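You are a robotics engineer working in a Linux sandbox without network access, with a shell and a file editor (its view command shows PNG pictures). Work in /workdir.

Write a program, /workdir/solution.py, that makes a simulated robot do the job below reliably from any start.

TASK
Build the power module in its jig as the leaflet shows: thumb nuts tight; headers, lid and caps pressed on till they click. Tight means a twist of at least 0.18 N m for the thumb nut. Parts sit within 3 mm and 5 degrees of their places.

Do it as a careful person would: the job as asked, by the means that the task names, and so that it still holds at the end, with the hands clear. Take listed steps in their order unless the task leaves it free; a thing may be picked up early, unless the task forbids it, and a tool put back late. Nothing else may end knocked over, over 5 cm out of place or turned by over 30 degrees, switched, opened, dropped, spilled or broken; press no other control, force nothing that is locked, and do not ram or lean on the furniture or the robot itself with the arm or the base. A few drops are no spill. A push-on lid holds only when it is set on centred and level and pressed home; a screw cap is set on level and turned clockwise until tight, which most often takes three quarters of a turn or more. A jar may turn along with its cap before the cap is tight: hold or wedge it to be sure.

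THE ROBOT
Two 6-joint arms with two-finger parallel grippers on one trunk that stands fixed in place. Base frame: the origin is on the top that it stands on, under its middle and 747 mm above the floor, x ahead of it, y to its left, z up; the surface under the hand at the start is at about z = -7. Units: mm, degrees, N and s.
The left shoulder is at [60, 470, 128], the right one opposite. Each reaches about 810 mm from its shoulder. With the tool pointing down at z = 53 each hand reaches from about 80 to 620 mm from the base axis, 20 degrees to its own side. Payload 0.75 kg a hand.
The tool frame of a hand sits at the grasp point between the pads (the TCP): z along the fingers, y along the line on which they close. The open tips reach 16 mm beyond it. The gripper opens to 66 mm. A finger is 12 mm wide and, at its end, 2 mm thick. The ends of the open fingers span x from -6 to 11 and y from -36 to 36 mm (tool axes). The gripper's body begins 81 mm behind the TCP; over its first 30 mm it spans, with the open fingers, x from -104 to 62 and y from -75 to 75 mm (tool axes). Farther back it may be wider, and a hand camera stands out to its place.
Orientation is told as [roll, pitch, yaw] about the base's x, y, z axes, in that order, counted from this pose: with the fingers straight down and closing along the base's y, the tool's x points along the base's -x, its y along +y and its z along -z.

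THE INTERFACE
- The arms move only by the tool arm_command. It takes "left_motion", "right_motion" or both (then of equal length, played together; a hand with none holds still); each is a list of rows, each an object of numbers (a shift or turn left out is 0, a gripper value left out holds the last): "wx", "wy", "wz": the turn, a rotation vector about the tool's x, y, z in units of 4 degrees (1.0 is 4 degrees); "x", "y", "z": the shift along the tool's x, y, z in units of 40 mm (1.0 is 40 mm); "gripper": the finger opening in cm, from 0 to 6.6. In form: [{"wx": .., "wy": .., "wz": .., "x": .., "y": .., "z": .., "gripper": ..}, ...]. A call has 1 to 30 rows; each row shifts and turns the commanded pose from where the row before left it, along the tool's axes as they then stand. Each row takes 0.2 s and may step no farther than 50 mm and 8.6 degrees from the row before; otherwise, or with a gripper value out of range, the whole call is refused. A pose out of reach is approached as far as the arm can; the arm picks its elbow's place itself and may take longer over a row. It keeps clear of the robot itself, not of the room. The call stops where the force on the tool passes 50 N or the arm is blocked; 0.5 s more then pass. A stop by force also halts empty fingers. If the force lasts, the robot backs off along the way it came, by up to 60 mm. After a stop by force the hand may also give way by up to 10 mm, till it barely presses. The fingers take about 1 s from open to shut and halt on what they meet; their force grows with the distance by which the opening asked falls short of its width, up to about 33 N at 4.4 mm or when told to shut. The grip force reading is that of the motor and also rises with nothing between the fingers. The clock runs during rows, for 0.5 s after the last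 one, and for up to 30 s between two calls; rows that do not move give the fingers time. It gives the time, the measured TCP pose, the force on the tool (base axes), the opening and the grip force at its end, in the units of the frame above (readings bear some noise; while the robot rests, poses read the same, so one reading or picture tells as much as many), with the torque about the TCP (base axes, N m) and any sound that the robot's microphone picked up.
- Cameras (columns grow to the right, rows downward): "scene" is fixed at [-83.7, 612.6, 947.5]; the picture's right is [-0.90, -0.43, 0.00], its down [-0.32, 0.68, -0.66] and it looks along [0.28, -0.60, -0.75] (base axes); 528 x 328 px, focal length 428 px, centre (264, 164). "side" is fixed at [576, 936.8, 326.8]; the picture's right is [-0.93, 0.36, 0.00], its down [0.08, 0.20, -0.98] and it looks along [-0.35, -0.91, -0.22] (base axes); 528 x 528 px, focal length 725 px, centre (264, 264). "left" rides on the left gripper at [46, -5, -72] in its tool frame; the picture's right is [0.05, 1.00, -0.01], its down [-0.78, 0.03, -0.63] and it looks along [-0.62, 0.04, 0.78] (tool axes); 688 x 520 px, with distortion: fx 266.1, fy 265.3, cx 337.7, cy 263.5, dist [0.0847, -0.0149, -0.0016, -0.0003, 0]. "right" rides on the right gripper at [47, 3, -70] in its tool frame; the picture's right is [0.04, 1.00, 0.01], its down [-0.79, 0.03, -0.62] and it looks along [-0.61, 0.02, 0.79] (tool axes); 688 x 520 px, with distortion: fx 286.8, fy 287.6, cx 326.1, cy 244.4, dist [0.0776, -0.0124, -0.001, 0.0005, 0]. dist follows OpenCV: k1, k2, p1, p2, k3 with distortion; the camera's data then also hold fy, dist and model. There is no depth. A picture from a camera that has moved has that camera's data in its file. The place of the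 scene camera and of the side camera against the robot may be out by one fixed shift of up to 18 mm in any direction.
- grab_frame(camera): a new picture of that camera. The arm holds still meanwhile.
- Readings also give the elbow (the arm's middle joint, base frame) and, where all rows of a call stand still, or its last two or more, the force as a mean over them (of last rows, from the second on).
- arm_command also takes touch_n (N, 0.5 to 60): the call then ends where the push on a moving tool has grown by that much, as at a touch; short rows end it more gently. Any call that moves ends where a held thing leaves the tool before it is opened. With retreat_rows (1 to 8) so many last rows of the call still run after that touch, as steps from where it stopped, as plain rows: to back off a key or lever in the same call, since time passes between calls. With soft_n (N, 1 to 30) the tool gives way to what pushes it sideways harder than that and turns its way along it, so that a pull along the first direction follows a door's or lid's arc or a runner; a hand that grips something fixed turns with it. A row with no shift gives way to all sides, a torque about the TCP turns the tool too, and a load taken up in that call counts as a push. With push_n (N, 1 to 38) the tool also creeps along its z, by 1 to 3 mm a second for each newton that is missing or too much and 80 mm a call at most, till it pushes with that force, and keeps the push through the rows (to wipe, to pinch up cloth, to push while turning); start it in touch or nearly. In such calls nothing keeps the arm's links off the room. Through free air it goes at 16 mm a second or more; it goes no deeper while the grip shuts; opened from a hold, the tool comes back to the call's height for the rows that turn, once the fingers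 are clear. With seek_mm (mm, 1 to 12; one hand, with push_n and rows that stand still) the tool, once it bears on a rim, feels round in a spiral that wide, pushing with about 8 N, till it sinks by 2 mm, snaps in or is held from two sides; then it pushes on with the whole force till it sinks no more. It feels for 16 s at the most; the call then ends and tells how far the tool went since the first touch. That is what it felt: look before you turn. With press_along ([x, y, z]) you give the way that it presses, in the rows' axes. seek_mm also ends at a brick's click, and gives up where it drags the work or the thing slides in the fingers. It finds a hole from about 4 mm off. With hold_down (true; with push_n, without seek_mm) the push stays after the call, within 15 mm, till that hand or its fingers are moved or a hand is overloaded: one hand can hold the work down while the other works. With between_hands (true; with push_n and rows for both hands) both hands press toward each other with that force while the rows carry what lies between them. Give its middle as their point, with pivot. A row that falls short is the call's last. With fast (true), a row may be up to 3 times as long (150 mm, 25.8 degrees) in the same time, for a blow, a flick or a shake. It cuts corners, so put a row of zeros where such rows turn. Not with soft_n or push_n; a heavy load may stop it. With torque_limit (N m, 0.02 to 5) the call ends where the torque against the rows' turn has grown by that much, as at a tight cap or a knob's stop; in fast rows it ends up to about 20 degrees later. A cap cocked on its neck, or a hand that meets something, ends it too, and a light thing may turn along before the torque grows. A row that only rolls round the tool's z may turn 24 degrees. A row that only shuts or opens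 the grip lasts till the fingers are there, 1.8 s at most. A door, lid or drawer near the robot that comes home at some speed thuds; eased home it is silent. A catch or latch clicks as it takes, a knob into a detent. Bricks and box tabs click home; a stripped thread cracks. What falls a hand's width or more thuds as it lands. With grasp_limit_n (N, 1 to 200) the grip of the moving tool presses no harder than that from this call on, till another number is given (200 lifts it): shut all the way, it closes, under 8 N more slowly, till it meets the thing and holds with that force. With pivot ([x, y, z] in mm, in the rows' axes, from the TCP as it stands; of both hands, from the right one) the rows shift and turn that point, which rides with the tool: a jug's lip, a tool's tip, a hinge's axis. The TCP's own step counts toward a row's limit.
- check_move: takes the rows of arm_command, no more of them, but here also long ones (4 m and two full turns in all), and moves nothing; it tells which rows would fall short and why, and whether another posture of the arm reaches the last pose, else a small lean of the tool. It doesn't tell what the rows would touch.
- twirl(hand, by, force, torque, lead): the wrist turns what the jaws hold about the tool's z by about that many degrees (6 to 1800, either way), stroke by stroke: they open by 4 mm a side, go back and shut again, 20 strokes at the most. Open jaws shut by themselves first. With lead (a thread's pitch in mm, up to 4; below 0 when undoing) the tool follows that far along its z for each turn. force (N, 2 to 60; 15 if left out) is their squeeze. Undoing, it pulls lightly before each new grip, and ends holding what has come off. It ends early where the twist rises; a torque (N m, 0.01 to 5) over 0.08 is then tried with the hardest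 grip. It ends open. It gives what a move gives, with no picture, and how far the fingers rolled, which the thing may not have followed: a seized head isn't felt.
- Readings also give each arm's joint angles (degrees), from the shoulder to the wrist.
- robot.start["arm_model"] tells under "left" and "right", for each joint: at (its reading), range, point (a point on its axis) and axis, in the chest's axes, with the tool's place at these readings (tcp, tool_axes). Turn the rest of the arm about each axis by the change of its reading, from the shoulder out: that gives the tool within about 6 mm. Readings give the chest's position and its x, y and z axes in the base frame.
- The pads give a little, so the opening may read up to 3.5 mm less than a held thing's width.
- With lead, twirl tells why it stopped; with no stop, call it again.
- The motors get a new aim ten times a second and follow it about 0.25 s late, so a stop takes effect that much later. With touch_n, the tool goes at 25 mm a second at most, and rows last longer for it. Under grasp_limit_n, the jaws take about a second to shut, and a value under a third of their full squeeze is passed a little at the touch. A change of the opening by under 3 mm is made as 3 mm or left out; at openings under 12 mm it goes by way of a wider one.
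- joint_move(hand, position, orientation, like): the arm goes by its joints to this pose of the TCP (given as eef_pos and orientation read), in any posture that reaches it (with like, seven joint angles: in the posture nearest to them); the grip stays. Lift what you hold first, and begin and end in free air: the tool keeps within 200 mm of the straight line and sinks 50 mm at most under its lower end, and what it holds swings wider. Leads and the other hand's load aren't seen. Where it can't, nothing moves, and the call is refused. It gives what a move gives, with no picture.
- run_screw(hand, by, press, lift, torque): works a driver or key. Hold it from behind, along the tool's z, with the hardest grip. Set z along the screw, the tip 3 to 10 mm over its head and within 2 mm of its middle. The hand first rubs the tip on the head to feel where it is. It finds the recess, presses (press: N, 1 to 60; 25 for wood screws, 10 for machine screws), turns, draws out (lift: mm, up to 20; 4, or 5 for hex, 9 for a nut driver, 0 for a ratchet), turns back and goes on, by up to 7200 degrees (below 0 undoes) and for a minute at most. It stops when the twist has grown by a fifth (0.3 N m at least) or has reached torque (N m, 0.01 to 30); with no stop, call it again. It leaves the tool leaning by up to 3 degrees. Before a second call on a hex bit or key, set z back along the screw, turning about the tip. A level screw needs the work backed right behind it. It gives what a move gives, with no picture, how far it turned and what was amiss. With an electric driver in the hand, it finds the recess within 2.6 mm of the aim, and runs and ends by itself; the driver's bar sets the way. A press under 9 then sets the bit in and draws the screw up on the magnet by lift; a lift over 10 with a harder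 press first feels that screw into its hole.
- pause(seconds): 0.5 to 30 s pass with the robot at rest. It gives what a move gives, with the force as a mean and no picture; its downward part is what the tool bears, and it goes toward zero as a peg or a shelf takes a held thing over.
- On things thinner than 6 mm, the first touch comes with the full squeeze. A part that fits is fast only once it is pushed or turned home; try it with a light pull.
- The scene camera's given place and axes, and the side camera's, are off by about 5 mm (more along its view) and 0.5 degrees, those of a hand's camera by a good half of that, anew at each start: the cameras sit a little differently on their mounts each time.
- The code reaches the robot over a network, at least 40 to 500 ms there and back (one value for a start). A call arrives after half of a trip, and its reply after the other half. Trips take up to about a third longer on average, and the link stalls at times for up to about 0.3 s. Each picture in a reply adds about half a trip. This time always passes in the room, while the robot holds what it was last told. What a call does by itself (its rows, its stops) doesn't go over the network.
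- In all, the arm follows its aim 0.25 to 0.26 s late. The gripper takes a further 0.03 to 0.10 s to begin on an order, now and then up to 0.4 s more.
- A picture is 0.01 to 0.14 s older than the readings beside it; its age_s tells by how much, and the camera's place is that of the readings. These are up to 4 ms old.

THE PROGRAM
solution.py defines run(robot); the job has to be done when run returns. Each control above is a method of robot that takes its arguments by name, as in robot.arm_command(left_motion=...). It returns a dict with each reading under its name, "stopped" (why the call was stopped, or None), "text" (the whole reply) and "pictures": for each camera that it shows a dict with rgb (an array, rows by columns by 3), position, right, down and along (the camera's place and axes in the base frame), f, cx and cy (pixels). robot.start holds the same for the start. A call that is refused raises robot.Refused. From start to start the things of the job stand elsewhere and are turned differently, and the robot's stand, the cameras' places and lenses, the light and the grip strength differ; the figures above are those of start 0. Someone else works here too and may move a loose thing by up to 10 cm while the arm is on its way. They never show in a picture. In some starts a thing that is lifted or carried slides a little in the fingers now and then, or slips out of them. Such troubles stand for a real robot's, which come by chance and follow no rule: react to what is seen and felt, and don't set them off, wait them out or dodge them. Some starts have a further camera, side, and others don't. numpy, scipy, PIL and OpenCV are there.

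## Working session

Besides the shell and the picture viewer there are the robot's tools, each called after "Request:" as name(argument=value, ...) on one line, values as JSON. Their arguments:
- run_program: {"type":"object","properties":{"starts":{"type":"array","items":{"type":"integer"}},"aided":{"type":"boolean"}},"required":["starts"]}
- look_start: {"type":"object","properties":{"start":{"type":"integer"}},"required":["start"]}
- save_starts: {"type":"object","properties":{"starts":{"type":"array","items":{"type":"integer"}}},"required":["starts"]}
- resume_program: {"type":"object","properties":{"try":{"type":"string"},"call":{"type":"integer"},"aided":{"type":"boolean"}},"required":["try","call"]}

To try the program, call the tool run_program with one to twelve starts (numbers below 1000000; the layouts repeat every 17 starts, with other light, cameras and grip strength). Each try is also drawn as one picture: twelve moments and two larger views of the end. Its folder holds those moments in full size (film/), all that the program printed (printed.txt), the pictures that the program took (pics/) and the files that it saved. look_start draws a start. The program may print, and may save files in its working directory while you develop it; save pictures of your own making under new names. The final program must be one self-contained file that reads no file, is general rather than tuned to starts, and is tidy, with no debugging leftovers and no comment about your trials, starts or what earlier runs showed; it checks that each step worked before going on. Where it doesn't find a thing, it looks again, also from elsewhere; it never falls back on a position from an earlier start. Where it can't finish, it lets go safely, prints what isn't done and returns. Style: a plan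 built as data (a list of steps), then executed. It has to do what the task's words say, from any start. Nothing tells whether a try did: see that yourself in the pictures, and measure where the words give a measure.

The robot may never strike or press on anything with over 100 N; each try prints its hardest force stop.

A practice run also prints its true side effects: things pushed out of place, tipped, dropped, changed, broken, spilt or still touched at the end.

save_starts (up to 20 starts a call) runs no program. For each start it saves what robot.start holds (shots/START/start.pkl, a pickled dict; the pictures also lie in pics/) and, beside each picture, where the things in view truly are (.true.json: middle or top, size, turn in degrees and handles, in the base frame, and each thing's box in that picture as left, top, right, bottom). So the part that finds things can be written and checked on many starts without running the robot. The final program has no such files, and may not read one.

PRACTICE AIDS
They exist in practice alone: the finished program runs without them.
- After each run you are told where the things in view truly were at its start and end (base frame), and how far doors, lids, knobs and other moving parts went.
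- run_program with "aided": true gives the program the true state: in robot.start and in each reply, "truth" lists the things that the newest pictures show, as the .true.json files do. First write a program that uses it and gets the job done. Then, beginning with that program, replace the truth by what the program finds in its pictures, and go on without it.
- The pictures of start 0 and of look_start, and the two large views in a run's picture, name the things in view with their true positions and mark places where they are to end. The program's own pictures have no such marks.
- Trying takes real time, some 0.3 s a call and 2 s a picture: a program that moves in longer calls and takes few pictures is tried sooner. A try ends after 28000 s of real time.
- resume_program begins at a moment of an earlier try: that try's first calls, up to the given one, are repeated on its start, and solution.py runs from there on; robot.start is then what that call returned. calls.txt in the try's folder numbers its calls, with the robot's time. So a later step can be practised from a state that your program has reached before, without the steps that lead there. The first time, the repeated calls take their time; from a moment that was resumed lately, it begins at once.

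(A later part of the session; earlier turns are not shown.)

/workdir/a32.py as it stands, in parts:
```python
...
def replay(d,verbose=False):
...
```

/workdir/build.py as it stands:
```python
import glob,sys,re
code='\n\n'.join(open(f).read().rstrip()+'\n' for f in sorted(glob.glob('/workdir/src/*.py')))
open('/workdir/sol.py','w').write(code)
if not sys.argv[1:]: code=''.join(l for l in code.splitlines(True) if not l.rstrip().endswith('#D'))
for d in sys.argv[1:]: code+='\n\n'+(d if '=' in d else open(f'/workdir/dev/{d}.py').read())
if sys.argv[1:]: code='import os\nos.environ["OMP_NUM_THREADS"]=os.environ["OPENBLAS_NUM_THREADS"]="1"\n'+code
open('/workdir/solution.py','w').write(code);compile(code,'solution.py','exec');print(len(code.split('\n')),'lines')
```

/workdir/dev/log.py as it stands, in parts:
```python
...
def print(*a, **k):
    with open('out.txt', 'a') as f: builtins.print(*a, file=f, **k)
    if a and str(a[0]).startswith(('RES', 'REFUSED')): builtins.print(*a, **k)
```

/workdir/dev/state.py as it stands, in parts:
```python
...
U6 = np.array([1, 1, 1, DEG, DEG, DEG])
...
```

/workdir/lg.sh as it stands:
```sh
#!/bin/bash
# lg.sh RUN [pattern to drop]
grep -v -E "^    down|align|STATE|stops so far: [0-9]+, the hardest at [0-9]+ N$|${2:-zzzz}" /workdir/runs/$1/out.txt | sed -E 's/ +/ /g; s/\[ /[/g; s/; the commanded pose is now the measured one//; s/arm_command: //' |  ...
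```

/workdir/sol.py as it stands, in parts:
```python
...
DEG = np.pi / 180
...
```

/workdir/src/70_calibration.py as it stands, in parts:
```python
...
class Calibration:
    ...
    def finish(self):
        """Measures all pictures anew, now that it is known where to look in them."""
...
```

```bash
cd /workdir && python3 a32.py 019_start8 | sed -E 's/ +/ /g' | cut -c1-200; grep -E "^jig|^cal|RES" runs/019_start8/out.txt | cut -c1-100 | head -12
```

```text
9 l 5.0 ['j'] [1, 2] [ 0.06 0.23 0.26 -1.04 0.46 1.19] [-0.02 -0.06 0.48]
11 l 2.0 ['j'] [1, 2, 1] [ 0.04 -0.12 0.43 -0.71 0.4 0.81] [ 0.05 -0.27 0.86]
13 l 2.8 ['j', 'r'] [3, 3, 1, 1, 3] [ 0.04 -0.31 0.52 -0.71 0.22 0.83] [-1.17 -1.41 1.19]
15 l 1.2 ['j'] [2, 2, 1, 2, 5, 5] [ 0.04 -0.29 0.26 -0.77 0.38 0.9 ] [-0.69 -0.25 3.86]
17 l 0.7 ['r'] [4, 4, 2, 2, 2, 9, 4] [ 0.03 -0.31 0.5 -0.7 0.27 0.76] [-1.08 0.85 4.69]
20 r 39.6 ['j'] [0] [-0.62 -0.09 -0.07 5.23 -1.95 -0.11] [-0.93 0.18 0.41]
22 r 2.4 ['j'] [8, 6] [ 0.06 0.09 -0.93 6.22 -2.74 2.53] [-9.31 -0.63 0.73]
24 r 2.0 ['j'] [23, 12, 3] [-0.4 0.07 0.66 5.92 -3.91 0.35] [-8.83 3.11 -2.65]
26 r 1.6 ['j'] [39, 19, 9, 10] [-0.77 -0.04 0.5 5.32 -3.13 0.05] [-8.42 -1.1 -4.12]
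28 r 1.0 ['l'] [35, 13, 14, 11, 33] [-0.92 -0.16 0.7 5.48 -3.14 -0.2 ] [-10.85 -0.74 -3.25]
30 r 1.7 ['j'] [51, 78, 19, 35, 66, 10] [-0.59 -0.59 1.12 5.63 -3.31 -0.01] [-1.01 2.26 -3.96]
36 l 0.3 ['j'] [4, 4, 1, 2, 5, 9, 5, 3] [ 0.5 -0.3 0.36 -0.75 0.47 0.79] [-0.7 0.36 5.06]
38 l 0.4 ['j'] [3, 4, 2, 2, 6, 9, 6, 2, 3] [ 0.51 -0.35 0.35 -0.75 0.43 0.81] [-0.62 0.44 4.91]
40 l 0.5 ['j'] [3, 4, 1, 2, 6, 9, 6, 2, 3, 3] [ 0.5 -0.34 0.36 -0.72 0.43 0.79] [-0.87 0.37 4.9 ]
42 l 0.5 ['j', 'r'] [4, 4, 1, 4, 5, 9, 5, 3, 3, 3, 2, 5] [ 0.47 -0.46 0.31 -0.69 0.47 0.78] [-0.65 0.61 4.12]
44 l 0.5 ['j'] [3, 3, 1, 4, 5, 7, 8, 2, 3, 3, 2, 6, 7] [ 0.47 -0.51 0.32 -0.7 0.46 0.81] [-0.3 0.84 4.39]
46 l 0.5 ['r'] [4, 4, 1, 4, 5, 9, 3, 3, 4, 3, 2, 5, 9, 5] [ 0.39 -0.49 0.39 -0.63 0.43 0.75] [-0.59 1.23 4.72]
49 r 0.6 ['j'] [41, 92, 21, 38, 73, 10, 2] [-0.65 -0.56 0.89 5.73 -3.17 0.05] [-0.78 1.7 -2.8 ]
51 r 0.5 ['j'] [71, 46, 23, 38, 70, 23, 11, 35] [-0.48 -0.43 1.07 5.36 -3.06 0.2 ] [-1.2 2.3 -3.95]
53 r 0.7 [] [71, 46, 23, 38, 70, 23, 11, 35] [-0.48 -0.43 1.07 5.36 -3.06 0.2 ] [-1.2 2.3 -3.95]
55 r 0.7 ['j'] [80, 45, 41, 16, 62, 33, 13, 34, 15] [-0.59 -0.5 0.97 5.34 -3.29 -0.04] [-1.36 2.45 -3.98]
57 r 0.7 ['j'] [96, 31, 79, 10, 59, 37, 22, 23, 9, 27] [-0.76 -0.44 1.31 5.47 -3.55 -0.37] [-1.34 2.87 -5.85]
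59 r 0.7 ['j'] [109, 38, 93, 12, 59, 7, 27, 29, 11, 29, 5] [-0.76 -0.62 1.27 5.52 -3.41 -0.33] [-0.16 3.47 -5.57]
65 l 0.3 ['j'] [4, 4, 1, 4, 5, 9, 4, 3, 3, 3, 2, 5, 8, 5, 2] [ 0.58 -0.47 0.34 -0.61 0.45 0.73] [-0.72 1.27 4.63]
67 l 0.3 ['j'] [4, 4, 1, 4, 5, 8, 5, 3, 3, 3, 2, 6, 8, 6, 2, 2] [ 0.6 -0.52 0.36 -0.63 0.45 0.74] [-0.65 1.23 4.63]
69 l 0.4 ['j'] [4, 4, 1, 4, 5, 8, 5, 3, 3, 3, 2, 6, 8, 6, 2, 2, 1] [ 0.59 -0.52 0.37 -0.61 0.43 0.74] [-0.68 1.27 4.76]
71 l 0.4 ['j', 'r'] [4, 4, 1, 5, 5, 8, 5, 3, 3, 3, 1, 4, 8, 6, 2, 2, 2, 1, 3] [ 0.58 -0.63 0.37 -0.61 0.44 0.73] [-0.77 1.35 4.52]
73 l 0.4 ['j'] [3, 4, 1, 5, 5, 8, 6, 3, 3, 3, 1, 5, 7, 7, 2, 2, 1, 1, 3, 7] [ 0.56 -0.66 0.41 -0.59 0.41 0.73] [-0.65 1.51 4.69]
75 l 0.4 ['r'] [4, 4, 1, 5, 5, 8, 4, 3, 4, 3, 1, 5, 8, 5, 2, 2, 1, 1, 3, 7, 4] [ 0.52 -0.62 0.45 -0.55 0.39 0.7 ] [-0.85 1.76 4.88]
78 r 0.4 ['j'] [150, 25, 121, 8, 61, 5, 44, 18, 7, 25, 3, 28] [-0.69 -0.44 0.9 5.31 -3.05 -0.16] [ 0.34 3.62 -4.6 ]
80 r 0.3 ['j'] [180, 14, 128, 8, 64, 6, 60, 8, 7, 20, 4, 22, 12] [-0.63 -0.34 0.74 5.13 -2.82 -0.08] [ 0.44 3.65 -4.83]
82 r 0.6 ['j'] [154, 16, 70, 17, 68, 10, 48, 10, 16, 41, 7, 35, 14, 26] [-0.44 -0.67 0.98 5.03 -2.85 0.2 ] [ 0.31 4.07 -6.2 ]
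84 r 0.5 [] [154, 16, 70, 17, 68, 10, 48, 10, 16, 41, 7, 35, 14, 26] [-0.44 -0.67 0.98 5.03 -2.85 0.2 ] [ 0.31 4.07 -6.2 ]
86 r 0.5 ['j'] [163, 12, 97, 13, 68, 11, 57, 7, 13, 16, 8, 39, 10, 44, 31] [-0.59 -0.71 1.32 5.15 -3.1 -0.09] [ 0.07 4.27 -7. ]
88 r 0.4 ['j'] [169, 14, 103, 13, 69, 5, 60, 8, 13, 16, 3, 36, 12, 48, 32, 3] [-0.58 -0.7 1.25 5.15 -3.06 -0.06] [ 0.54 4.38 -6.88]
94 l 0.2 ['j'] [4, 4, 1, 6, 5, 8, 4, 3, 4, 3, 1, 5, 8, 5, 2, 2, 2, 1, 3, 8, 4, 2] [ 0.52 -0.61 0.36 -0.55 0.46 0.68] [-1.04 1.53 3.96]
96 l 0.2 ['j'] [4, 4, 1, 6, 5, 8, 4, 3, 3, 3, 1, 5, 8, 6, 2, 2, 2, 1, 3, 7, 4, 2, 3] [ 0.53 -0.67 0.37 -0.55 0.45 0.69] [-0.98 1.57 3.95]
98 l 0.3 ['j'] [4, 4, 1, 6, 6, 8, 4, 3, 3, 3, 1, 5, 8, 6, 2, 2, 1, 1, 3, 7, 5, 2, 3, 3] [ 0.52 -0.67 0.37 -0.54 0.45 0.68] [-1.03 1.61 4.06]
100 l 0.3 ['j', 'r'] [4, 4, 2, 4, 4, 9, 4, 3, 3, 3, 2, 5, 8, 6, 2, 2, 2, 1, 3, 8, 4, 2, 3, 4, 4, 4] [ 0.54 -0.73 0.41 -0.58 0.42 0.69] [-1.08 1.52 4.29]
102 l 0.3 ['j'] [4, 4, 1, 5, 4, 8, 5, 3, 3, 3, 1, 5, 7, 6, 2, 2, 1, 1, 3, 7, 5, 2, 3, 3, 4, 4, 8] [ 0.53 -0.79 0.45 -0.57 0.4 0.7 ] [-0.98 1.62 4.32]
104 l 0.3 ['r'] [4, 4, 2, 5, 4, 9, 4, 3, 4, 3, 1, 5, 8, 5, 2, 2, 2, 1, 3, 8, 4, 2, 3, 4, 4, 4, 8, 3] [ 0.5 -0.76 0.46 -0.55 0.39 0.67] [-1.1 1.76 4.44]
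019_start8 12s 43 med 3.2 bad 2 -> med 3.6 bad 5 moved 0.79 2.04 0.9803
jig? [ 154.2  -217.97    5.  ] 0.2 28
jig? [ 154.2  -217.97    5.  ] 0.16 37
RES #30 get ready the jig was not found
jig? [ 152.02 -218.6     5.  ] 0.24 16
jig? [ 152.02 -218.6     5.  ] 0.15 36
jig? [-50.87 -52.78   5.  ] 0.27 89
jig? [-50.87 -52.78   5.  ] 0.22 87
RES #59 get ready the jig was not found
jig? [ 155.15 -217.41    5.  ] 0.22 28
jig? [ 155.15 -217.41    5.  ] 0.25 29
RES #88 get ready the jig was not found
jig? [ 153.78 -216.94    5.  ] 0.33 19
```

```bash
cd /workdir && cat > a43.py <<'EOF'
from a32 import *
for d in sys.argv[1:]:
    b,c=replay(d)
    for r in range(2):
        for a in b.arms: print(d,a.side[0],*[s.name[0]+'%d'%m for s,m in zip(c.sightings,c.misfits) if s.picture.arm is a],(a.errors/np.r_[U6,[DEG]*6,U6]).round(1))
        c.finish();c.finish()
EOF
python3 a43.py 019_start8 022_start25 022_start26 | sed -E 's/ +/ /g'
```

```text
019_start8 l j1 j1 j2 j5 r2 j8 r3 j3 j3 j1 j0 r4 j7 r5 j2 j2 j1 j0 r2 j7 r4 j2 j2 j1 j4 r2 j7 r3 [-0. 1.9 -0.1 0.3 0.6 0.1 0.7 -0.9 0.6 -0.5 0.2 0.7 -0.9 2.2 5. 0.1 -0. 0. ]
019_start8 r j300 j4 j3 l7 j1 j134 j3 j17 j2 j2 j1 j10 j4 j3 j0 [ 0. -1.9 0.1 0.2 0.2 -0.1 -0.8 0.1 0.7 5.2 -2.9 -0.5 0.3 3.3 -4.1 -0.2 0. 0. ]
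019_start8 l j3 j5 r0 j1 j6 r3 j5 r3 j4 j6 r1 j1 j1 r4 j6 r3 j3 j5 r1 j1 j2 r3 j5 r3 j3 j5 r0 j1 j4 r3 j7 r3 [-0. 1.7 0.4 -0. 0.5 0.1 0.6 -0.4 0.4 -0.5 0.3 0.6 -1.3 2.1 5. 0.2 -0.1 -0. ]
019_start8 r j303 j5 j252 j4 r2 j1 l5 j2 j129 j3 j37 j3 r2 j2 l4 j1 j20 j4 j161 j3 r2 j4 l6 j0 [ 0. -1.7 -0.6 0.2 0.1 -0.1 -0.8 -0.1 1.1 5.2 -3.1 -0.4 0.1 3.8 -5.6 -0.2 0. 0. ]
022_start25 l j2 j18 r38 j1 r39 j4 j0 r21 j2 j0 l1 j0 l1 l10 j2 j11 l9 j3 l4 j1 l3 l2 l15 l11 [-0. 2.4 0.5 -0. 0.3 0.1 0.8 -0.3 0.1 -0.6 0.4 1.1 0.9 -2.4 -1.4 -0.1 -0.1 -0.1]
022_start25 r j1 j3 j2 j7 j5 l4 r8 r19 r8 j13 j7 j3 j4 r5 r1 r1 r12 [ 0. -2.4 -0.7 0.2 -0.1 -0.1 -0.9 -0. -0.2 5.2 -2. 0.3 -0.3 -3.2 -2.4 -0.1 0.2 0.1]
022_start25 l j5 r0 j13 r36 j1 r44 j5 j0 r23 j6 l17 j0 l1 j0 l1 l5 j3 l14 j12 l7 j3 l10 l0 j1 l4 j6 l2 l16 l4 l11 [-0. 2.5 0.5 -0. 0.3 0.1 0.7 -0.2 0.1 -0.6 0.4 1.1 0.9 -2.5 -1.2 -0.1 -0.1 -0.1]
022_start25 r j3 l4 j5 l6 j4 l3 j4 j6 j4 l4 r9 r18 r14 j11 j5 l20 j3 j3 j2 r8 j2 r1 r4 j27 r9 r8 [ 0. -2.5 -0.7 0.1 -0.1 -0.1 -0.9 -0.1 -0.2 5.2 -2. 0.3 -0.3 -3.2 -2.2 -0.1 0.2 0.1]
022_start26 l j7 j7 j4 j7 l6 j3 j3 l8 l2 l4 r16 j5 r10 j7 j6 j17 j2 j2 l2 l25 [-0. 3.4 -0.3 -0.2 0.5 0.1 0.7 -0.5 -0.1 -3.4 0.2 0.5 1.6 -2.1 3.4 -0.1 -0.1 -0.1]
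022_start26 r j2 l5 j0 j4 j0 l3 j2 r6 r2 r3 r7 j4 j3 j3 j0 j2 j2 r2 j0 r2 j3 r5 r3 [ 0.1 -3.4 0.6 0.2 -0.3 -0.1 -1.2 0.1 0.2 3.6 1.2 -2.5 1.6 0.3 -1.4 -0.1 0.3 0.2]
022_start26 l j5 j7 j5 r16 j11 l8 j2 j2 l17 l2 j39 l3 r9 j7 r8 j5 j6 j19 r2 j2 l4 j1 l14 l2 l23 [-0. 3.4 -0.3 -0.2 0.5 0.1 0.7 -0.4 -0.1 -3.4 0.2 0.5 1.7 -2. 3.5 -0.1 -0.1 -0.1]
022_start26 r j2 l4 j0 j3 j1 l3 j3 r8 l0 r1 r3 r7 j4 j2 j4 j1 j1 j2 r3 j0 r2 j3 r3 r31 [ 0.1 -3.4 0.6 0.2 -0.3 -0.1 -1.2 0.1 0.2 3.6 1.2 -2.5 1.6 0.2 -1.3 -0.1 0.3 0.2]
```

```bash
cd /workdir && python3 build.py log state main "DEV.update(tries=6)" && df -h . | tail -1 && du -sh runs
```

```text
2104 lines
/dev/vda        252G  6.2G   75G   8% /
4.6G	runs
```

Request:
run_program(starts=[23,24,28,29,31,42,43,49,51,36,37,38])

```text
start 23: the program ran to its end; ended at 1546 s after 1038 calls; force stops 0; side effects: none; picture: runs/024_start23/film.png
truly, at the start (base frame, mm): copper base plate middle [235.0, 263.0, 9.0], turned -84.0 degrees; module housing middle [398.0, 97.0, 0.0], turned -133.0 degrees; chip substrate middle [273.0, -333.0, 16.0], turned 147.0 degrees; chip substrate middle [142.0, -331.0, 10.0], turned 158.0 degrees; chip substrate middle [561.0, -256.0, 10.0], turned -43.0 degrees; thumb nut middle [505.0, -250.0, 5.0], turned 12.0 degrees; thumb nut middle [373.0, -148.0, 11.0], turned 105.0 degrees; blue signal header middle [422.0, -432.0, -3.0], turned -96.0 degrees; green signal header middle [431.0, -389.0, -3.0], turned -18.0 degrees; yellow signal header middle [138.0, -150.0, -3.0], turned -61.0 degrees; module lid middle [316.0, 267.0, 7.0], turned 110.0 degrees; terminal cap middle [148.0, -45.0, 0.0], turned -67.0 degrees; terminal cap middle [394.0, -73.0, 0.0],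 turned -25.0 degrees; terminal cap middle [392.0, -255.0, 5.0], turned 12.0 degrees; leaflet middle [598.0, 23.0, 126.0], turned -84.0 degrees
truly, at the end (base frame, mm): copper base plate middle [277.0, 16.0, 18.0], turned -86.0 degrees; module housing middle [277.0, 16.0, 27.0], turned -86.0 degrees; chip substrate middle [281.0, 49.0, 37.0], turned -86.0 degrees; chip substrate middle [284.0, 17.0, 37.0], turned -86.0 degrees; chip substrate middle [286.0, -15.0, 37.0], turned -86.0 degrees; thumb nut middle [282.0, -51.0, 42.0], turned 3.0 degrees; thumb nut middle [272.0, 83.0, 42.0], turned 164.0 degrees; blue signal header middle [256.0, 47.0, 40.0], turned -86.0 degrees; green signal header middle [259.0, 15.0, 40.0], turned -86.0 degrees; yellow signal header middle [261.0, -17.0, 40.0], turned -86.0 degrees; module lid middle [283.0, 17.0, 35.0], turned -86.0 degrees; terminal cap middle [291.0, 18.0, 51.0], turned -49.0 degrees; terminal cap middle [289.0, 49.0, 51.0], turned 65.0 degrees; terminal cap middle [294.0, -15.0, 51.0], turned 102.0 degrees
RES bgy missing [] scale 0.934
RES #322 set in the nut the right arm stopped: stopped in row 5 (right hand): the held thing left the tool; the co
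RES #764 set in the yellow header the yellow header is not where it was
RES done #1038 1545.9 cpu 63

start 24: the program ran to its end; ended at 1567 s after 1133 calls; force stops 0; side effects: none; picture: runs/024_start24/film.png
truly, at the start (base frame, mm): copper base plate middle [209.0, 337.0, 11.0], turned -85.0 degrees; module housing middle [296.0, 280.0, 14.0], turned -79.0 degrees; chip substrate middle [362.0, 110.0, 12.0], turned -98.0 degrees; chip substrate middle [278.0, -189.0, 18.0], turned 52.0 degrees; chip substrate middle [265.0, -253.0, 18.0], turned 174.0 degrees; thumb nut middle [446.0, -130.0, 13.0], turned -76.0 degrees; thumb nut middle [390.0, -17.0, 7.0], turned 94.0 degrees; blue signal header middle [203.0, 31.0, -1.0], turned 118.0 degrees; green signal header middle [285.0, -87.0, -1.0], turned 149.0 degrees; yellow signal header middle [336.0, -370.0, -1.0], turned 142.0 degrees; module lid middle [363.0, 424.0, 8.0], turned -156.0 degrees; terminal cap middle [573.0, -105.0, 2.0], turned 162.0 degrees; terminal cap middle [217.0, -35.0, 2.0], turned -64.0 degrees; terminal cap middle [415.0, -229.0, 7.0], turned -178.0 degrees; leaflet middle [585.0, 136.0, 128.0], turned -84.0 degrees
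truly, at the end (base frame, mm): copper base plate middle [282.0, 67.0, 20.0], turned -83.0 degrees; module housing middle [282.0, 67.0, 30.0], turned -83.0 degrees; chip substrate middle [284.0, 100.0, 40.0], turned -83.0 degrees; chip substrate middle [289.0, 68.0, 40.0], turned -83.0 degrees; chip substrate middle [292.0, 36.0, 40.0], turned -83.0 degrees; thumb nut middle [290.0, 0.0, 44.0], turned 13.0 degrees; thumb nut middle [274.0, 135.0, 44.0], turned -18.0 degrees; blue signal header middle [259.0, 97.0, 42.0], turned 96.0 degrees; green signal header middle [263.0, 65.0, 42.0], turned 97.0 degrees; yellow signal header middle [267.0, 33.0, 42.0], turned 96.0 degrees; module lid middle [288.0, 68.0, 38.0], turned -84.0 degrees; terminal cap middle [300.0, 37.0, 54.0], turned -172.0 degrees; terminal cap middle [292.0, 101.0, 54.0], turned 83.0 degrees; terminal cap middle [296.0, 69.0, 54.0], turned -141.0 degrees; leaflet middle [585.0, 136.0, 128.0], turned -84.0 degrees
RES bgy missing ['cap'] scale 0.943
RES done #1133 1567.3 cpu 71

start 28: the program ran to its end; ended at 1606 s after 1040 calls; force stops 0; side effects: none; picture: runs/024_start28/film.png
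truly, at the start (base frame, mm): copper base plate middle [84.0, 260.0, 10.0], turned -68.0 degrees; module housing middle [20.0, 187.0, 5.0], turned 127.0 degrees; chip substrate middle [328.0, -45.0, 12.0], turned 4.0 degrees; chip substrate middle [141.0, -131.0, 12.0], turned -119.0 degrees; chip substrate middle [389.0, -210.0, 18.0], turned -76.0 degrees; thumb nut middle [69.0, -183.0, 7.0], turned 17.0 degrees; thumb nut middle [308.0, 131.0, 7.0], turned 29.0 degrees; blue signal header middle [141.0, -262.0, -2.0], turned 44.0 degrees; yellow signal header middle [330.0, -343.0, 3.0], turned -133.0 degrees; green signal header middle [99.0, -268.0, -2.0], turned -5.0 degrees; module lid middle [324.0, 22.0, 2.0], turned 18.0 degrees; terminal cap middle [354.0, -94.0, 1.0], turned 21.0 degrees; terminal cap middle [311.0, -124.0, 1.0], turned 46.0 degrees; terminal cap middle [387.0, -49.0, 1.0], turned 13.0 degrees; leaflet middle [500.0, 50.0, 127.0], turned -79.0 degrees
truly, at the end (base frame, mm): copper base plate middle [183.0, 5.0, 20.0], turned -77.0 degrees; module housing middle [183.0, 5.0, 29.0], turned -77.0 degrees; chip substrate middle [182.0, 39.0, 39.0], turned -77.0 degrees; chip substrate middle [189.0, 6.0, 39.0], turned -77.0 degrees; chip substrate middle [197.0, -25.0, 39.0], turned -77.0 degrees; thumb nut middle [198.0, -61.0, 44.0], turned 151.0 degrees; thumb nut middle [168.0, 72.0, 44.0], turned -128.0 degrees; blue signal header middle [157.0, 33.0, 42.0], turned -77.0 degrees; yellow signal header middle [165.0, 1.0, 42.0], turned -78.0 degrees; green signal header middle [172.0, -31.0, 42.0], turned 103.0 degrees; module lid middle [189.0, 7.0, 38.0], turned -77.0 degrees; terminal cap middle [197.0, 8.0, 54.0], turned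 33.0 degrees; terminal cap middle [190.0, 40.0, 54.0], turned 53.0 degrees; terminal cap middle [204.0, -23.0, 54.0], turned -11.0 degrees
RES byg missing [] scale 0.951
RES #549 set in the substrate the substrate is not where it was
RES done #1040 1605.6 cpu 56

start 29: the program ran to its end; ended at 1274 s after 929 calls; force stops 0; side effects: none; picture: runs/024_start29/film.png
truly, at the start (base frame, mm): copper base plate middle [220.0, 260.0, 9.0], turned -75.0 degrees; module housing middle [280.0, 128.0, 5.0], turned -174.0 degrees; chip substrate middle [233.0, -414.0, 12.0], turned -22.0 degrees; chip substrate middle [413.0, -5.0, 12.0], turned -39.0 degrees; chip substrate middle [389.0, -290.0, 17.0], turned 21.0 degrees; thumb nut middle [523.0, -412.0, 6.0], turned 114.0 degrees; thumb nut middle [297.0, -405.0, 6.0], turned 65.0 degrees; blue signal header middle [208.0, -55.0, -3.0], turned -61.0 degrees; green signal header middle [282.0, -317.0, 3.0], turned -138.0 degrees; yellow signal header middle [482.0, -18.0, -3.0], turned -174.0 degrees; module lid middle [449.0, 340.0, 4.0], turned -40.0 degrees; terminal cap middle [476.0, 39.0, 0.0], turned 23.0 degrees; terminal cap middle [213.0, -1.0, 0.0], turned -13.0 degrees; terminal cap middle [379.0, -240.0, 6.0], turned 22.0 degrees; leaflet middle [611.0, 1.0, 126.0], turned -81.0 degrees
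truly, at the end (base frame, mm): copper base plate middle [305.0, -16.0, 20.0], turned -80.0 degrees; module housing middle [306.0, -16.0, 30.0], turned -80.0 degrees; chip substrate middle [318.0, -48.0, 40.0], turned -80.0 degrees; chip substrate middle [307.0, 18.0, 40.0], turned -80.0 degrees; chip substrate middle [312.0, -15.0, 40.0], turned -80.0 degrees; thumb nut middle [318.0, -86.0, 45.0], turned 40.0 degrees; thumb nut middle [294.0, 54.0, 45.0], turned 69.0 degrees; blue signal header middle [280.0, 14.0, 43.0], turned 100.0 degrees; green signal header middle [286.0, -19.0, 43.0], turned 100.0 degrees; yellow signal header middle [292.0, -53.0, 43.0], turned 99.0 degrees; module lid middle [312.0, -15.0, 38.0], turned -81.0 degrees; terminal cap middle [320.0, -13.0, 55.0], turned 22.0 degrees; terminal cap middle [314.0, 20.0, 55.0], turned 179.0 degrees; terminal cap middle [326.0, -47.0, 55.0], turned 34.0 degrees
RES bgy missing [] scale 0.989
RES done #929 1273.8 cpu 54

start 31: the program ran to its end; ended at 1673 s after 968 calls; force stops 0; side effects: none; picture: runs/024_start31/film.png
truly, at the start (base frame, mm): copper base plate middle [308.0, 360.0, 15.0], turned -98.0 degrees; module housing middle [448.0, 369.0, 21.0], turned 151.0 degrees; chip substrate middle [225.0, 93.0, 17.0], turned -23.0 degrees; chip substrate middle [242.0, -73.0, 23.0], turned 103.0 degrees; chip substrate middle [530.0, -246.0, 17.0], turned -60.0 degrees; thumb nut middle [335.0, -153.0, 18.0], turned 105.0 degrees; thumb nut middle [118.0, -125.0, 12.0], turned -66.0 degrees; blue signal header middle [351.0, -104.0, 9.0], turned -125.0 degrees; green signal header middle [490.0, 83.0, 3.0], turned 33.0 degrees; yellow signal header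 middle [228.0, -365.0, 3.0], turned 92.0 degrees; module lid middle [407.0, 155.0, 8.0], turned -56.0 degrees; terminal cap middle [331.0, -276.0, 12.0], turned 99.0 degrees; terminal cap middle [200.0, -96.0, 12.0], turned -95.0 degrees; terminal cap middle [196.0, -143.0, 12.0], turned 149.0 degrees; leaflet middle [633.0, 103.0, 132.0], turned -95.0 degrees
truly, at the end (base frame, mm): copper base plate middle [297.0, 88.0, 26.0], turned -98.0 degrees; module housing middle [297.0, 89.0, 36.0], turned -98.0 degrees; chip substrate middle [307.0, 121.0, 46.0], turned -98.0 degrees; chip substrate middle [304.0, 88.0, 46.0], turned -98.0 degrees; chip substrate middle [298.0, 53.0, 46.0], turned -98.0 degrees; thumb nut middle [307.0, 159.0, 51.0], turned 49.0 degrees; thumb nut middle [287.0, 18.0, 51.0], turned 35.0 degrees; blue signal header middle [281.0, 125.0, 49.0], turned 82.0 degrees; green signal header middle [277.0, 91.0, 49.0], turned 82.0 degrees; yellow signal header middle [272.0, 57.0, 49.0], turned 82.0 degrees; module lid middle [303.0, 88.0, 44.0], turned -98.0 degrees; terminal cap middle [306.0, 52.0, 61.0], turned 70.0 degrees; terminal cap middle [315.0, 120.0, 61.0], turned -14.0 degrees; terminal cap middle [311.0, 87.0, 61.0], turned -88.0 degrees
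RES bgy missing [] scale 0.995
RES done #968 1672.5 cpu 74

start 42: the program ran to its end; ended at 1216 s after 684 calls; force stops 0; side effects: none; picture: runs/024_start42/film.png
truly, at the start (base frame, mm): copper base plate middle [287.0, 339.0, 15.0], turned -96.0 degrees; module housing middle [448.0, 405.0, 15.0], turned -53.0 degrees; chip substrate middle [367.0, -36.0, 17.0], turned 70.0 degrees; chip substrate middle [292.0, -307.0, 23.0], turned -90.0 degrees; chip substrate middle [536.0, -197.0, 17.0], turned 9.0 degrees; thumb nut middle [384.0, -226.0, 18.0], turned 46.0 degrees; thumb nut middle [374.0, 68.0, 12.0], turned 98.0 degrees; blue signal header middle [210.0, -395.0, 3.0], turned 169.0 degrees; green signal header middle [255.0, -382.0, 3.0], turned -138.0 degrees; yellow signal header middle [145.0, -227.0, 3.0], turned 119.0 degrees; module lid middle [258.0, 183.0, 14.0], turned 82.0 degrees; terminal cap middle [370.0, 15.0, 6.0], turned 51.0 degrees; terminal cap middle [437.0, -41.0, 6.0], turned 153.0 degrees; terminal cap middle [167.0, 30.0, 6.0], turned -145.0 degrees; leaflet middle [594.0, 76.0, 131.0], turned -95.0 degrees
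truly, at the end (base frame, mm): copper base plate middle [289.0, 62.0, 25.0], turned -98.0 degrees; module housing middle [289.0, 62.0, 35.0], turned -97.0 degrees; chip substrate middle [300.0, 94.0, 45.0], turned -97.0 degrees; chip substrate middle [291.0, 28.0, 45.0], turned -98.0 degrees; chip substrate middle [296.0, 61.0, 45.0], turned -97.0 degrees; thumb nut middle [280.0, -8.0, 50.0], turned -34.0 degrees; thumb nut middle [298.0, 132.0, 50.0], turned -34.0 degrees; blue signal header middle [399.0, 95.0, 11.0], turned 179.0 degrees; green signal header middle [255.0, -382.0, 3.0], turned -138.0 degrees; yellow signal header middle [145.0, -227.0, 3.0], turned 119.0 degrees; module lid middle [258.0, 183.0, 14.0], turned 82.0 degrees; terminal cap middle [370.0, 15.0, 6.0], turned 51.0 degrees; terminal cap middle [437.0, -41.0, 6.0], turned 153.0 degrees; terminal cap middle [167.0, 30.0, 6.0], turned -145.0 degrees; leaflet middle [594.0, 76.0, 131.0], turned -95.0 degrees
RES bgy missing [] scale 0.981
RES #153 set in the housing the housing does not sit in the fingers as it should
RES #634 set in the blue header the blue header is not where it was
RES #644 set in the blue header the blue header is not where it was
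RES #654 set in the blue header the blue header is not where it was
RES #659 set in the blue header the blue header is not where it was
RES #669 set in the blue header the blue header is not where it was
RES #679 set in the blue header the blue header is not where it was
RES #684 set in the blue header the blue header is not where it was
RES gave up at 9 "set in the blue header" went wrong time and again

start 43: the program ran to its end; ended at 1586 s after 1060 calls; force stops 0; side effects: none; picture: runs/024_start43/film.png
truly, at the start (base frame, mm): copper base plate middle [191.0, 296.0, 7.0], turned -69.0 degrees; module housing middle [416.0, -7.0, -1.0], turned -107.0 degrees; chip substrate middle [329.0, -297.0, 15.0], turned -171.0 degrees; chip substrate middle [260.0, -196.0, 15.0], turned -36.0 degrees; chip substrate middle [325.0, -232.0, 15.0], turned 62.0 degrees; thumb nut middle [407.0, 121.0, 4.0], turned 49.0 degrees; thumb nut middle [248.0, -332.0, 10.0], turned 72.0 degrees; blue signal header middle [477.0, -108.0, -5.0], turned -3.0 degrees; green signal header middle [519.0, -179.0, -5.0], turned 163.0 degrees; yellow signal header middle [136.0, -244.0, -5.0], turned -32.0 degrees; module lid middle [116.0, 88.0, -1.0], turned 153.0 degrees; terminal cap middle [213.0, -190.0, 0.0], turned -76.0 degrees; terminal cap middle [411.0, -284.0, 4.0], turned -22.0 degrees; terminal cap middle [445.0, -320.0, 4.0], turned -21.0 degrees; leaflet middle [579.0, 110.0, 124.0], turned -82.0 degrees
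truly, at the end (base frame, mm): copper base plate middle [274.0, 25.0, 17.0], turned -83.0 degrees; module housing middle [275.0, 24.0, 27.0], turned -83.0 degrees; chip substrate middle [285.0, -7.0, 37.0], turned -83.0 degrees; chip substrate middle [277.0, 58.0, 37.0], turned -83.0 degrees; chip substrate middle [281.0, 25.0, 37.0], turned -83.0 degrees; thumb nut middle [266.0, 92.0, 41.0], turned -56.0 degrees; thumb nut middle [282.0, -44.0, 41.0], turned -48.0 degrees; blue signal header middle [251.0, 55.0, 39.0], turned 97.0 degrees; green signal header middle [255.0, 22.0, 39.0], turned 95.0 degrees; yellow signal header middle [259.0, -11.0, 39.0], turned 97.0 degrees; module lid middle [280.0, 25.0, 35.0], turned -83.0 degrees; terminal cap middle [284.0, 59.0, 51.0], turned -168.0 degrees; terminal cap middle [288.0, 26.0, 51.0], turned 20.0 degrees; terminal cap middle [292.0, -6.0, 51.0], turned -14.0 degrees
RES bgy missing [] scale 0.954
RES done #1060 1585.5 cpu 68

start 49: the program ran to its end; ended at 1622 s after 1053 calls; force stops 0; side effects: none; picture: runs/024_start49/film.png
truly, at the start (base frame, mm): copper base plate middle [176.0, 232.0, 15.0], turned -64.0 degrees; module housing middle [254.0, 337.0, 13.0], turned 5.0 degrees; chip substrate middle [397.0, -458.0, 18.0], turned -171.0 degrees; chip substrate middle [316.0, -303.0, 24.0], turned -141.0 degrees; chip substrate middle [391.0, -409.0, 21.0], turned -168.0 degrees; thumb nut middle [93.0, -135.0, 13.0], turned 155.0 degrees; thumb nut middle [400.0, -134.0, 13.0], turned -19.0 degrees; blue signal header middle [336.0, 15.0, 3.0], turned -68.0 degrees; green signal header middle [491.0, -341.0, 3.0], turned 13.0 degrees; yellow signal header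 middle [344.0, -141.0, 3.0], turned 159.0 degrees; module lid middle [272.0, 71.0, 12.0], turned 9.0 degrees; terminal cap middle [161.0, -181.0, 7.0], turned -67.0 degrees; terminal cap middle [377.0, -74.0, 7.0], turned -105.0 degrees; terminal cap middle [201.0, -171.0, 7.0], turned -16.0 degrees; leaflet middle [549.0, -23.0, 132.0], turned -88.0 degrees
truly, at the end (base frame, mm): copper base plate middle [254.0, -39.0, 26.0], turned -82.0 degrees; module housing middle [254.0, -40.0, 36.0], turned -82.0 degrees; chip substrate middle [265.0, -72.0, 46.0], turned -81.0 degrees; chip substrate middle [255.0, -5.0, 46.0], turned -82.0 degrees; chip substrate middle [261.0, -39.0, 46.0], turned -82.0 degrees; thumb nut middle [243.0, 31.0, 51.0], turned -64.0 degrees; thumb nut middle [264.0, -110.0, 51.0], turned -58.0 degrees; blue signal header middle [229.0, -9.0, 49.0], turned -81.0 degrees; green signal header middle [234.0, -43.0, 49.0], turned -82.0 degrees; yellow signal header middle [239.0, -76.0, 49.0], turned 98.0 degrees; module lid middle [260.0, -39.0, 44.0], turned -81.0 degrees; terminal cap middle [273.0, -71.0, 61.0], turned 27.0 degrees; terminal cap middle [263.0, -4.0, 61.0], turned -27.0 degrees; terminal cap middle [268.0, -38.0, 61.0], turned -56.0 degrees
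RES bgy missing [] scale 0.991
RES #324 set in the nut the nut is not where it was
RES #795 set in the lid the lid does not sit in the fingers as it should
RES #826 set in the lid the right arm stopped: stopped in row 5 (right hand): the held thing left the tool; the co
RES done #1053 1621.5 cpu 65

start 51: the program ran to its end; ended at 1787 s after 1114 calls; force stops 0; side effects: none; picture: runs/024_start51/film.png
truly, at the start (base frame, mm): copper base plate middle [313.0, 196.0, 8.0], turned -92.0 degrees; module housing middle [197.0, 228.0, 7.0], turned 133.0 degrees; chip substrate middle [437.0, -349.0, 10.0], turned 180.0 degrees; chip substrate middle [300.0, -266.0, 16.0], turned -151.0 degrees; chip substrate middle [194.0, -455.0, 13.0], turned -128.0 degrees; thumb nut middle [427.0, -471.0, 5.0], turned -18.0 degrees; thumb nut middle [386.0, -217.0, 5.0], turned -141.0 degrees; blue signal header middle [40.0, -145.0, -4.0], turned 38.0 degrees; green signal header middle [306.0, -328.0, 2.0], turned 152.0 degrees; yellow signal header middle [0.0, -193.0, -4.0], turned 30.0 degrees; module lid middle [448.0, 82.0, 4.0], turned -96.0 degrees; terminal cap middle [59.0, -305.0, -1.0], turned -160.0 degrees; terminal cap middle [163.0, -97.0, -1.0], turned -75.0 degrees; terminal cap middle [75.0, -53.0, -1.0], turned -23.0 degrees; leaflet middle [573.0, -106.0, 125.0], turned -102.0 degrees
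truly, at the end (base frame, mm): copper base plate middle [254.0, -71.0, 18.0], turned 75.0 degrees; module housing middle [254.0, -71.0, 28.0], turned -104.0 degrees; chip substrate middle [260.0, -72.0, 38.0], turned -104.0 degrees; chip substrate middle [268.0, -41.0, 38.0], turned -104.0 degrees; chip substrate middle [252.0, -105.0, 38.0], turned -104.0 degrees; thumb nut middle [237.0, -137.0, 42.0], turned -138.0 degrees; thumb nut middle [271.0, -5.0, 42.0], turned -97.0 degrees; blue signal header middle [243.0, -34.0, 40.0], turned -104.0 degrees; green signal header middle [235.0, -66.0, 40.0], turned -104.0 degrees; yellow signal header middle [227.0, -98.0, 40.0], turned -104.0 degrees; module lid middle [259.0, -72.0, 36.0], turned -104.0 degrees; terminal cap middle [259.0, -107.0, 52.0], turned -85.0 degrees; terminal cap middle [276.0, -42.0, 52.0], turned 180.0 degrees; terminal cap middle [267.0, -74.0, 52.0], turned 150.0 degrees
RES bgy missing [] scale 0.953
RES #136 set in the housing the housing seems to have been moved
RES #141 set in the housing the housing is not where it was
RES done #1114 1787.0 cpu 66

start 36: the program ran to its end; ended at 1701 s after 1049 calls; force stops 0; side effects: none; picture: runs/024_start36/film.png
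truly, at the start (base frame, mm): copper base plate middle [204.0, 302.0, 13.0], turned -59.0 degrees; module housing middle [325.0, 399.0, 16.0], turned 126.0 degrees; chip substrate middle [414.0, -22.0, 16.0], turned -87.0 degrees; chip substrate middle [547.0, -179.0, 16.0], turned 105.0 degrees; chip substrate middle [465.0, -181.0, 22.0], turned -23.0 degrees; thumb nut middle [326.0, -198.0, 17.0], turned -81.0 degrees; thumb nut middle [169.0, -34.0, 11.0], turned -98.0 degrees; blue signal header middle [444.0, -84.0, 6.0], turned 31.0 degrees; green signal header middle [170.0, 42.0, 1.0], turned 96.0 degrees; yellow signal header middle [556.0, -254.0, 1.0], turned 0.0 degrees; module lid middle [367.0, 114.0, 5.0], turned 57.0 degrees; terminal cap middle [358.0, 24.0, 5.0], turned -130.0 degrees; terminal cap middle [149.0, -230.0, 5.0], turned 113.0 degrees; terminal cap middle [475.0, -330.0, 5.0], turned 106.0 degrees; leaflet middle [551.0, 116.0, 130.0], turned -78.0 degrees
truly, at the end (base frame, mm): copper base plate middle [247.0, 37.0, 24.0], turned -77.0 degrees; module housing middle [248.0, 37.0, 34.0], turned -77.0 degrees; chip substrate middle [247.0, 72.0, 45.0], turned -77.0 degrees; chip substrate middle [262.0, 4.0, 45.0], turned -77.0 degrees; chip substrate middle [255.0, 39.0, 45.0], turned -77.0 degrees; thumb nut middle [264.0, -33.0, 50.0], turned -4.0 degrees; thumb nut middle [232.0, 107.0, 50.0], turned -15.0 degrees; blue signal header middle [221.0, 66.0, 47.0], turned -77.0 degrees; green signal header middle [228.0, 32.0, 47.0], turned -77.0 degrees; yellow signal header middle [236.0, -1.0, 47.0], turned -77.0 degrees; module lid middle [254.0, 38.0, 43.0], turned -78.0 degrees; terminal cap middle [254.0, 73.0,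 59.0], turned -170.0 degrees; terminal cap middle [263.0, 41.0, 59.0], turned 97.0 degrees; terminal cap middle [270.0, 6.0, 59.0], turned 72.0 degrees; leaflet middle [551.0, 116.0, 130.0], turned -78.0 degrees
RES bgy missing [] scale 0.999
RES #623 set in the blue header the blue header is not where it was
RES #628 set in the blue header the blue header is not where it was
RES #633 set in the blue header the blue header is not where it was
RES #638 set in the blue header the blue header is not where it was
RES #643 set in the blue header the blue header is not where it was
RES #648 set in the blue header the blue header is not where it was
RES done #1049 1700.6 cpu 76

start 37: the program ran to its end; ended at 1584 s after 985 calls; force stops 0; side effects: none; picture: runs/024_start37/film.png
truly, at the start (base frame, mm): copper base plate middle [196.0, 255.0, 11.0], turned -101.0 degrees; module housing middle [319.0, -9.0, 10.0], turned -77.0 degrees; chip substrate middle [253.0, -418.0, 13.0], turned -142.0 degrees; chip substrate middle [437.0, -268.0, 18.0], turned -34.0 degrees; chip substrate middle [217.0, -249.0, 19.0], turned 105.0 degrees; thumb nut middle [409.0, -53.0, 8.0], turned 37.0 degrees; thumb nut middle [325.0, -360.0, 14.0], turned 2.0 degrees; blue signal header middle [137.0, -251.0, -1.0], turned 52.0 degrees; green signal header middle [389.0, -445.0, -1.0], turned -108.0 degrees; yellow signal header middle [291.0, -177.0, 4.0], turned 22.0 degrees; module lid middle [341.0, 230.0, 10.0], turned -129.0 degrees; terminal cap middle [417.0, -354.0, 8.0], turned 72.0 degrees; terminal cap middle [28.0, -281.0, 2.0], turned -152.0 degrees; terminal cap middle [58.0, -89.0, 2.0], turned 160.0 degrees
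truly, at the end (base frame, mm): copper base plate middle [256.0, -13.0, 21.0], turned -88.0 degrees; module housing middle [256.0, -13.0, 31.0], turned -89.0 degrees; chip substrate middle [263.0, -47.0, 41.0], turned -89.0 degrees; chip substrate middle [262.0, -12.0, 41.0], turned -89.0 degrees; chip substrate middle [261.0, 21.0, 41.0], turned -89.0 degrees; thumb nut middle [254.0, 57.0, 46.0], turned 172.0 degrees; thumb nut middle [257.0, -83.0, 46.0], turned 170.0 degrees; blue signal header middle [235.0, 20.0, 44.0], turned 92.0 degrees; green signal header middle [236.0, -14.0, 44.0], turned -89.0 degrees; yellow signal header middle [237.0, -47.0, 44.0], turned 93.0 degrees; module lid middle [262.0, -13.0, 40.0], turned -89.0 degrees; terminal cap middle [271.0, -47.0, 56.0], turned -123.0 degrees; terminal cap middle [270.0, -12.0, 56.0], turned -91.0 degrees; terminal cap middle [269.0, 21.0, 56.0], turned -38.0 degrees
RES bgy missing [] scale 0.974
RES #560 set in the blue header the blue header seems to have been moved
RES #565 set in the blue header the blue header is not where it was
RES done #985 1583.8 cpu 53

start 38: the program ran to its end; ended at 1638 s after 1002 calls; force stops 0; side effects: none; picture: runs/024_start38/film.png
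truly, at the start (base frame, mm): copper base plate middle [102.0, 271.0, 15.0], turned -87.0 degrees; module housing middle [229.0, 348.0, 19.0], turned -170.0 degrees; chip substrate middle [339.0, -22.0, 16.0], turned 151.0 degrees; chip substrate middle [517.0, -250.0, 16.0], turned 173.0 degrees; chip substrate middle [346.0, -331.0, 22.0], turned 9.0 degrees; thumb nut middle [85.0, -280.0, 12.0], turned 73.0 degrees; thumb nut middle [313.0, -432.0, 12.0], turned -101.0 degrees; blue signal header middle [120.0, -63.0, 3.0], turned -102.0 degrees; green signal header middle [54.0, -152.0, 3.0], turned -108.0 degrees; yellow signal header middle [196.0, -177.0, 8.0], turned -148.0 degrees; module lid middle [287.0, 81.0, 11.0], turned -154.0 degrees; terminal cap middle [465.0, -267.0, 6.0], turned 157.0 degrees; terminal cap middle [326.0, -142.0, 12.0], turned -61.0 degrees; terminal cap middle [468.0, -209.0, 6.0], turned 134.0 degrees; leaflet middle [482.0, 98.0, 132.0], turned -79.0 degrees
truly, at the end (base frame, mm): copper base plate middle [207.0, 16.0, 24.0], turned -77.0 degrees; module housing middle [208.0, 16.0, 34.0], turned -77.0 degrees; chip substrate middle [206.0, 50.0, 44.0], turned -77.0 degrees; chip substrate middle [221.0, -13.0, 44.0], turned -77.0 degrees; chip substrate middle [214.0, 18.0, 44.0], turned -77.0 degrees; thumb nut middle [192.0, 82.0, 48.0], turned -63.0 degrees; thumb nut middle [223.0, -50.0, 48.0], turned -111.0 degrees; blue signal header middle [182.0, 44.0, 46.0], turned -76.0 degrees; green signal header middle [189.0, 12.0, 46.0], turned 104.0 degrees; yellow signal header middle [196.0, -19.0, 46.0], turned 104.0 degrees; module lid middle [213.0, 18.0, 42.0], turned -77.0 degrees; terminal cap middle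 [229.0, -11.0, 58.0], turned 4.0 degrees; terminal cap middle [214.0, 52.0, 58.0], turned 30.0 degrees; terminal cap middle [221.0, 19.0, 58.0], turned 58.0 degrees; leaflet middle [482.0, 98.0, 132.0], turned -79.0 degrees
RES bgy missing [] scale 0.943
RES done #1002 1637.7 cpu 68
```

```bash
cd /workdir && ls && wc -l src/*.py && ./lg.sh runs/024_start42 | tail -80
```

```text
__pycache__
a1.py
a10.py
a11.py
a12.py
a13.py
a14.py
a15.py
a2.py
a20.py
a21.py
a22.py
a23.py
a24.py
a25.py
a26.py
a27.py
a28.py
a29.py
a3.py
a30.py
a31.py
a32.py
a33.py
a34.py
a35.py
a36.py
a37.py
a38.py
a39.py
a4.py
a40.py
a41.py
a42.py
a43.py
a5.py
a6.py
a7.py
a8.py
a9.py
an1.py
an10.py
an11.py
an12.py
an13.py
an14.py
an15.py
an16.py
an2.py
an3.py
an4.py
an5.py
an6.py
an7.py
an8.py
an9.py
ba.py
build.py
dev
ed.py
jig0.pkl
jig1.pkl
kin.py
lay.py
lg.sh
mont.py
off.py
par1.pkl
par2.pkl
parts.pkl
pics
poses.pkl
poses2.pkl
recal.py
runs
shots
sn.py
sol.py
solution.py
src
src_bak_0345
src_bak_0515
src_bak_0700
st.py
start0
tl.py
tr.py
v
vis0.py
   211 src/10_geometry.py
    30 src/20_hand.py
   216 src/30_vision.py
   257 src/40_arm.py
    87 src/50_models.py
   134 src/60_world.py
   133 src/70_calibration.py
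   112 src/75_finding.py
   121 src/78_survey.py
   170 src/80_grasping.py
   129 src/82_looking.py
   165 src/85_handling.py
   209 src/90_steps.py
  1974 totalgrep: /workdir/runs/runs/024_start42/out.txt: No such file or directory
```

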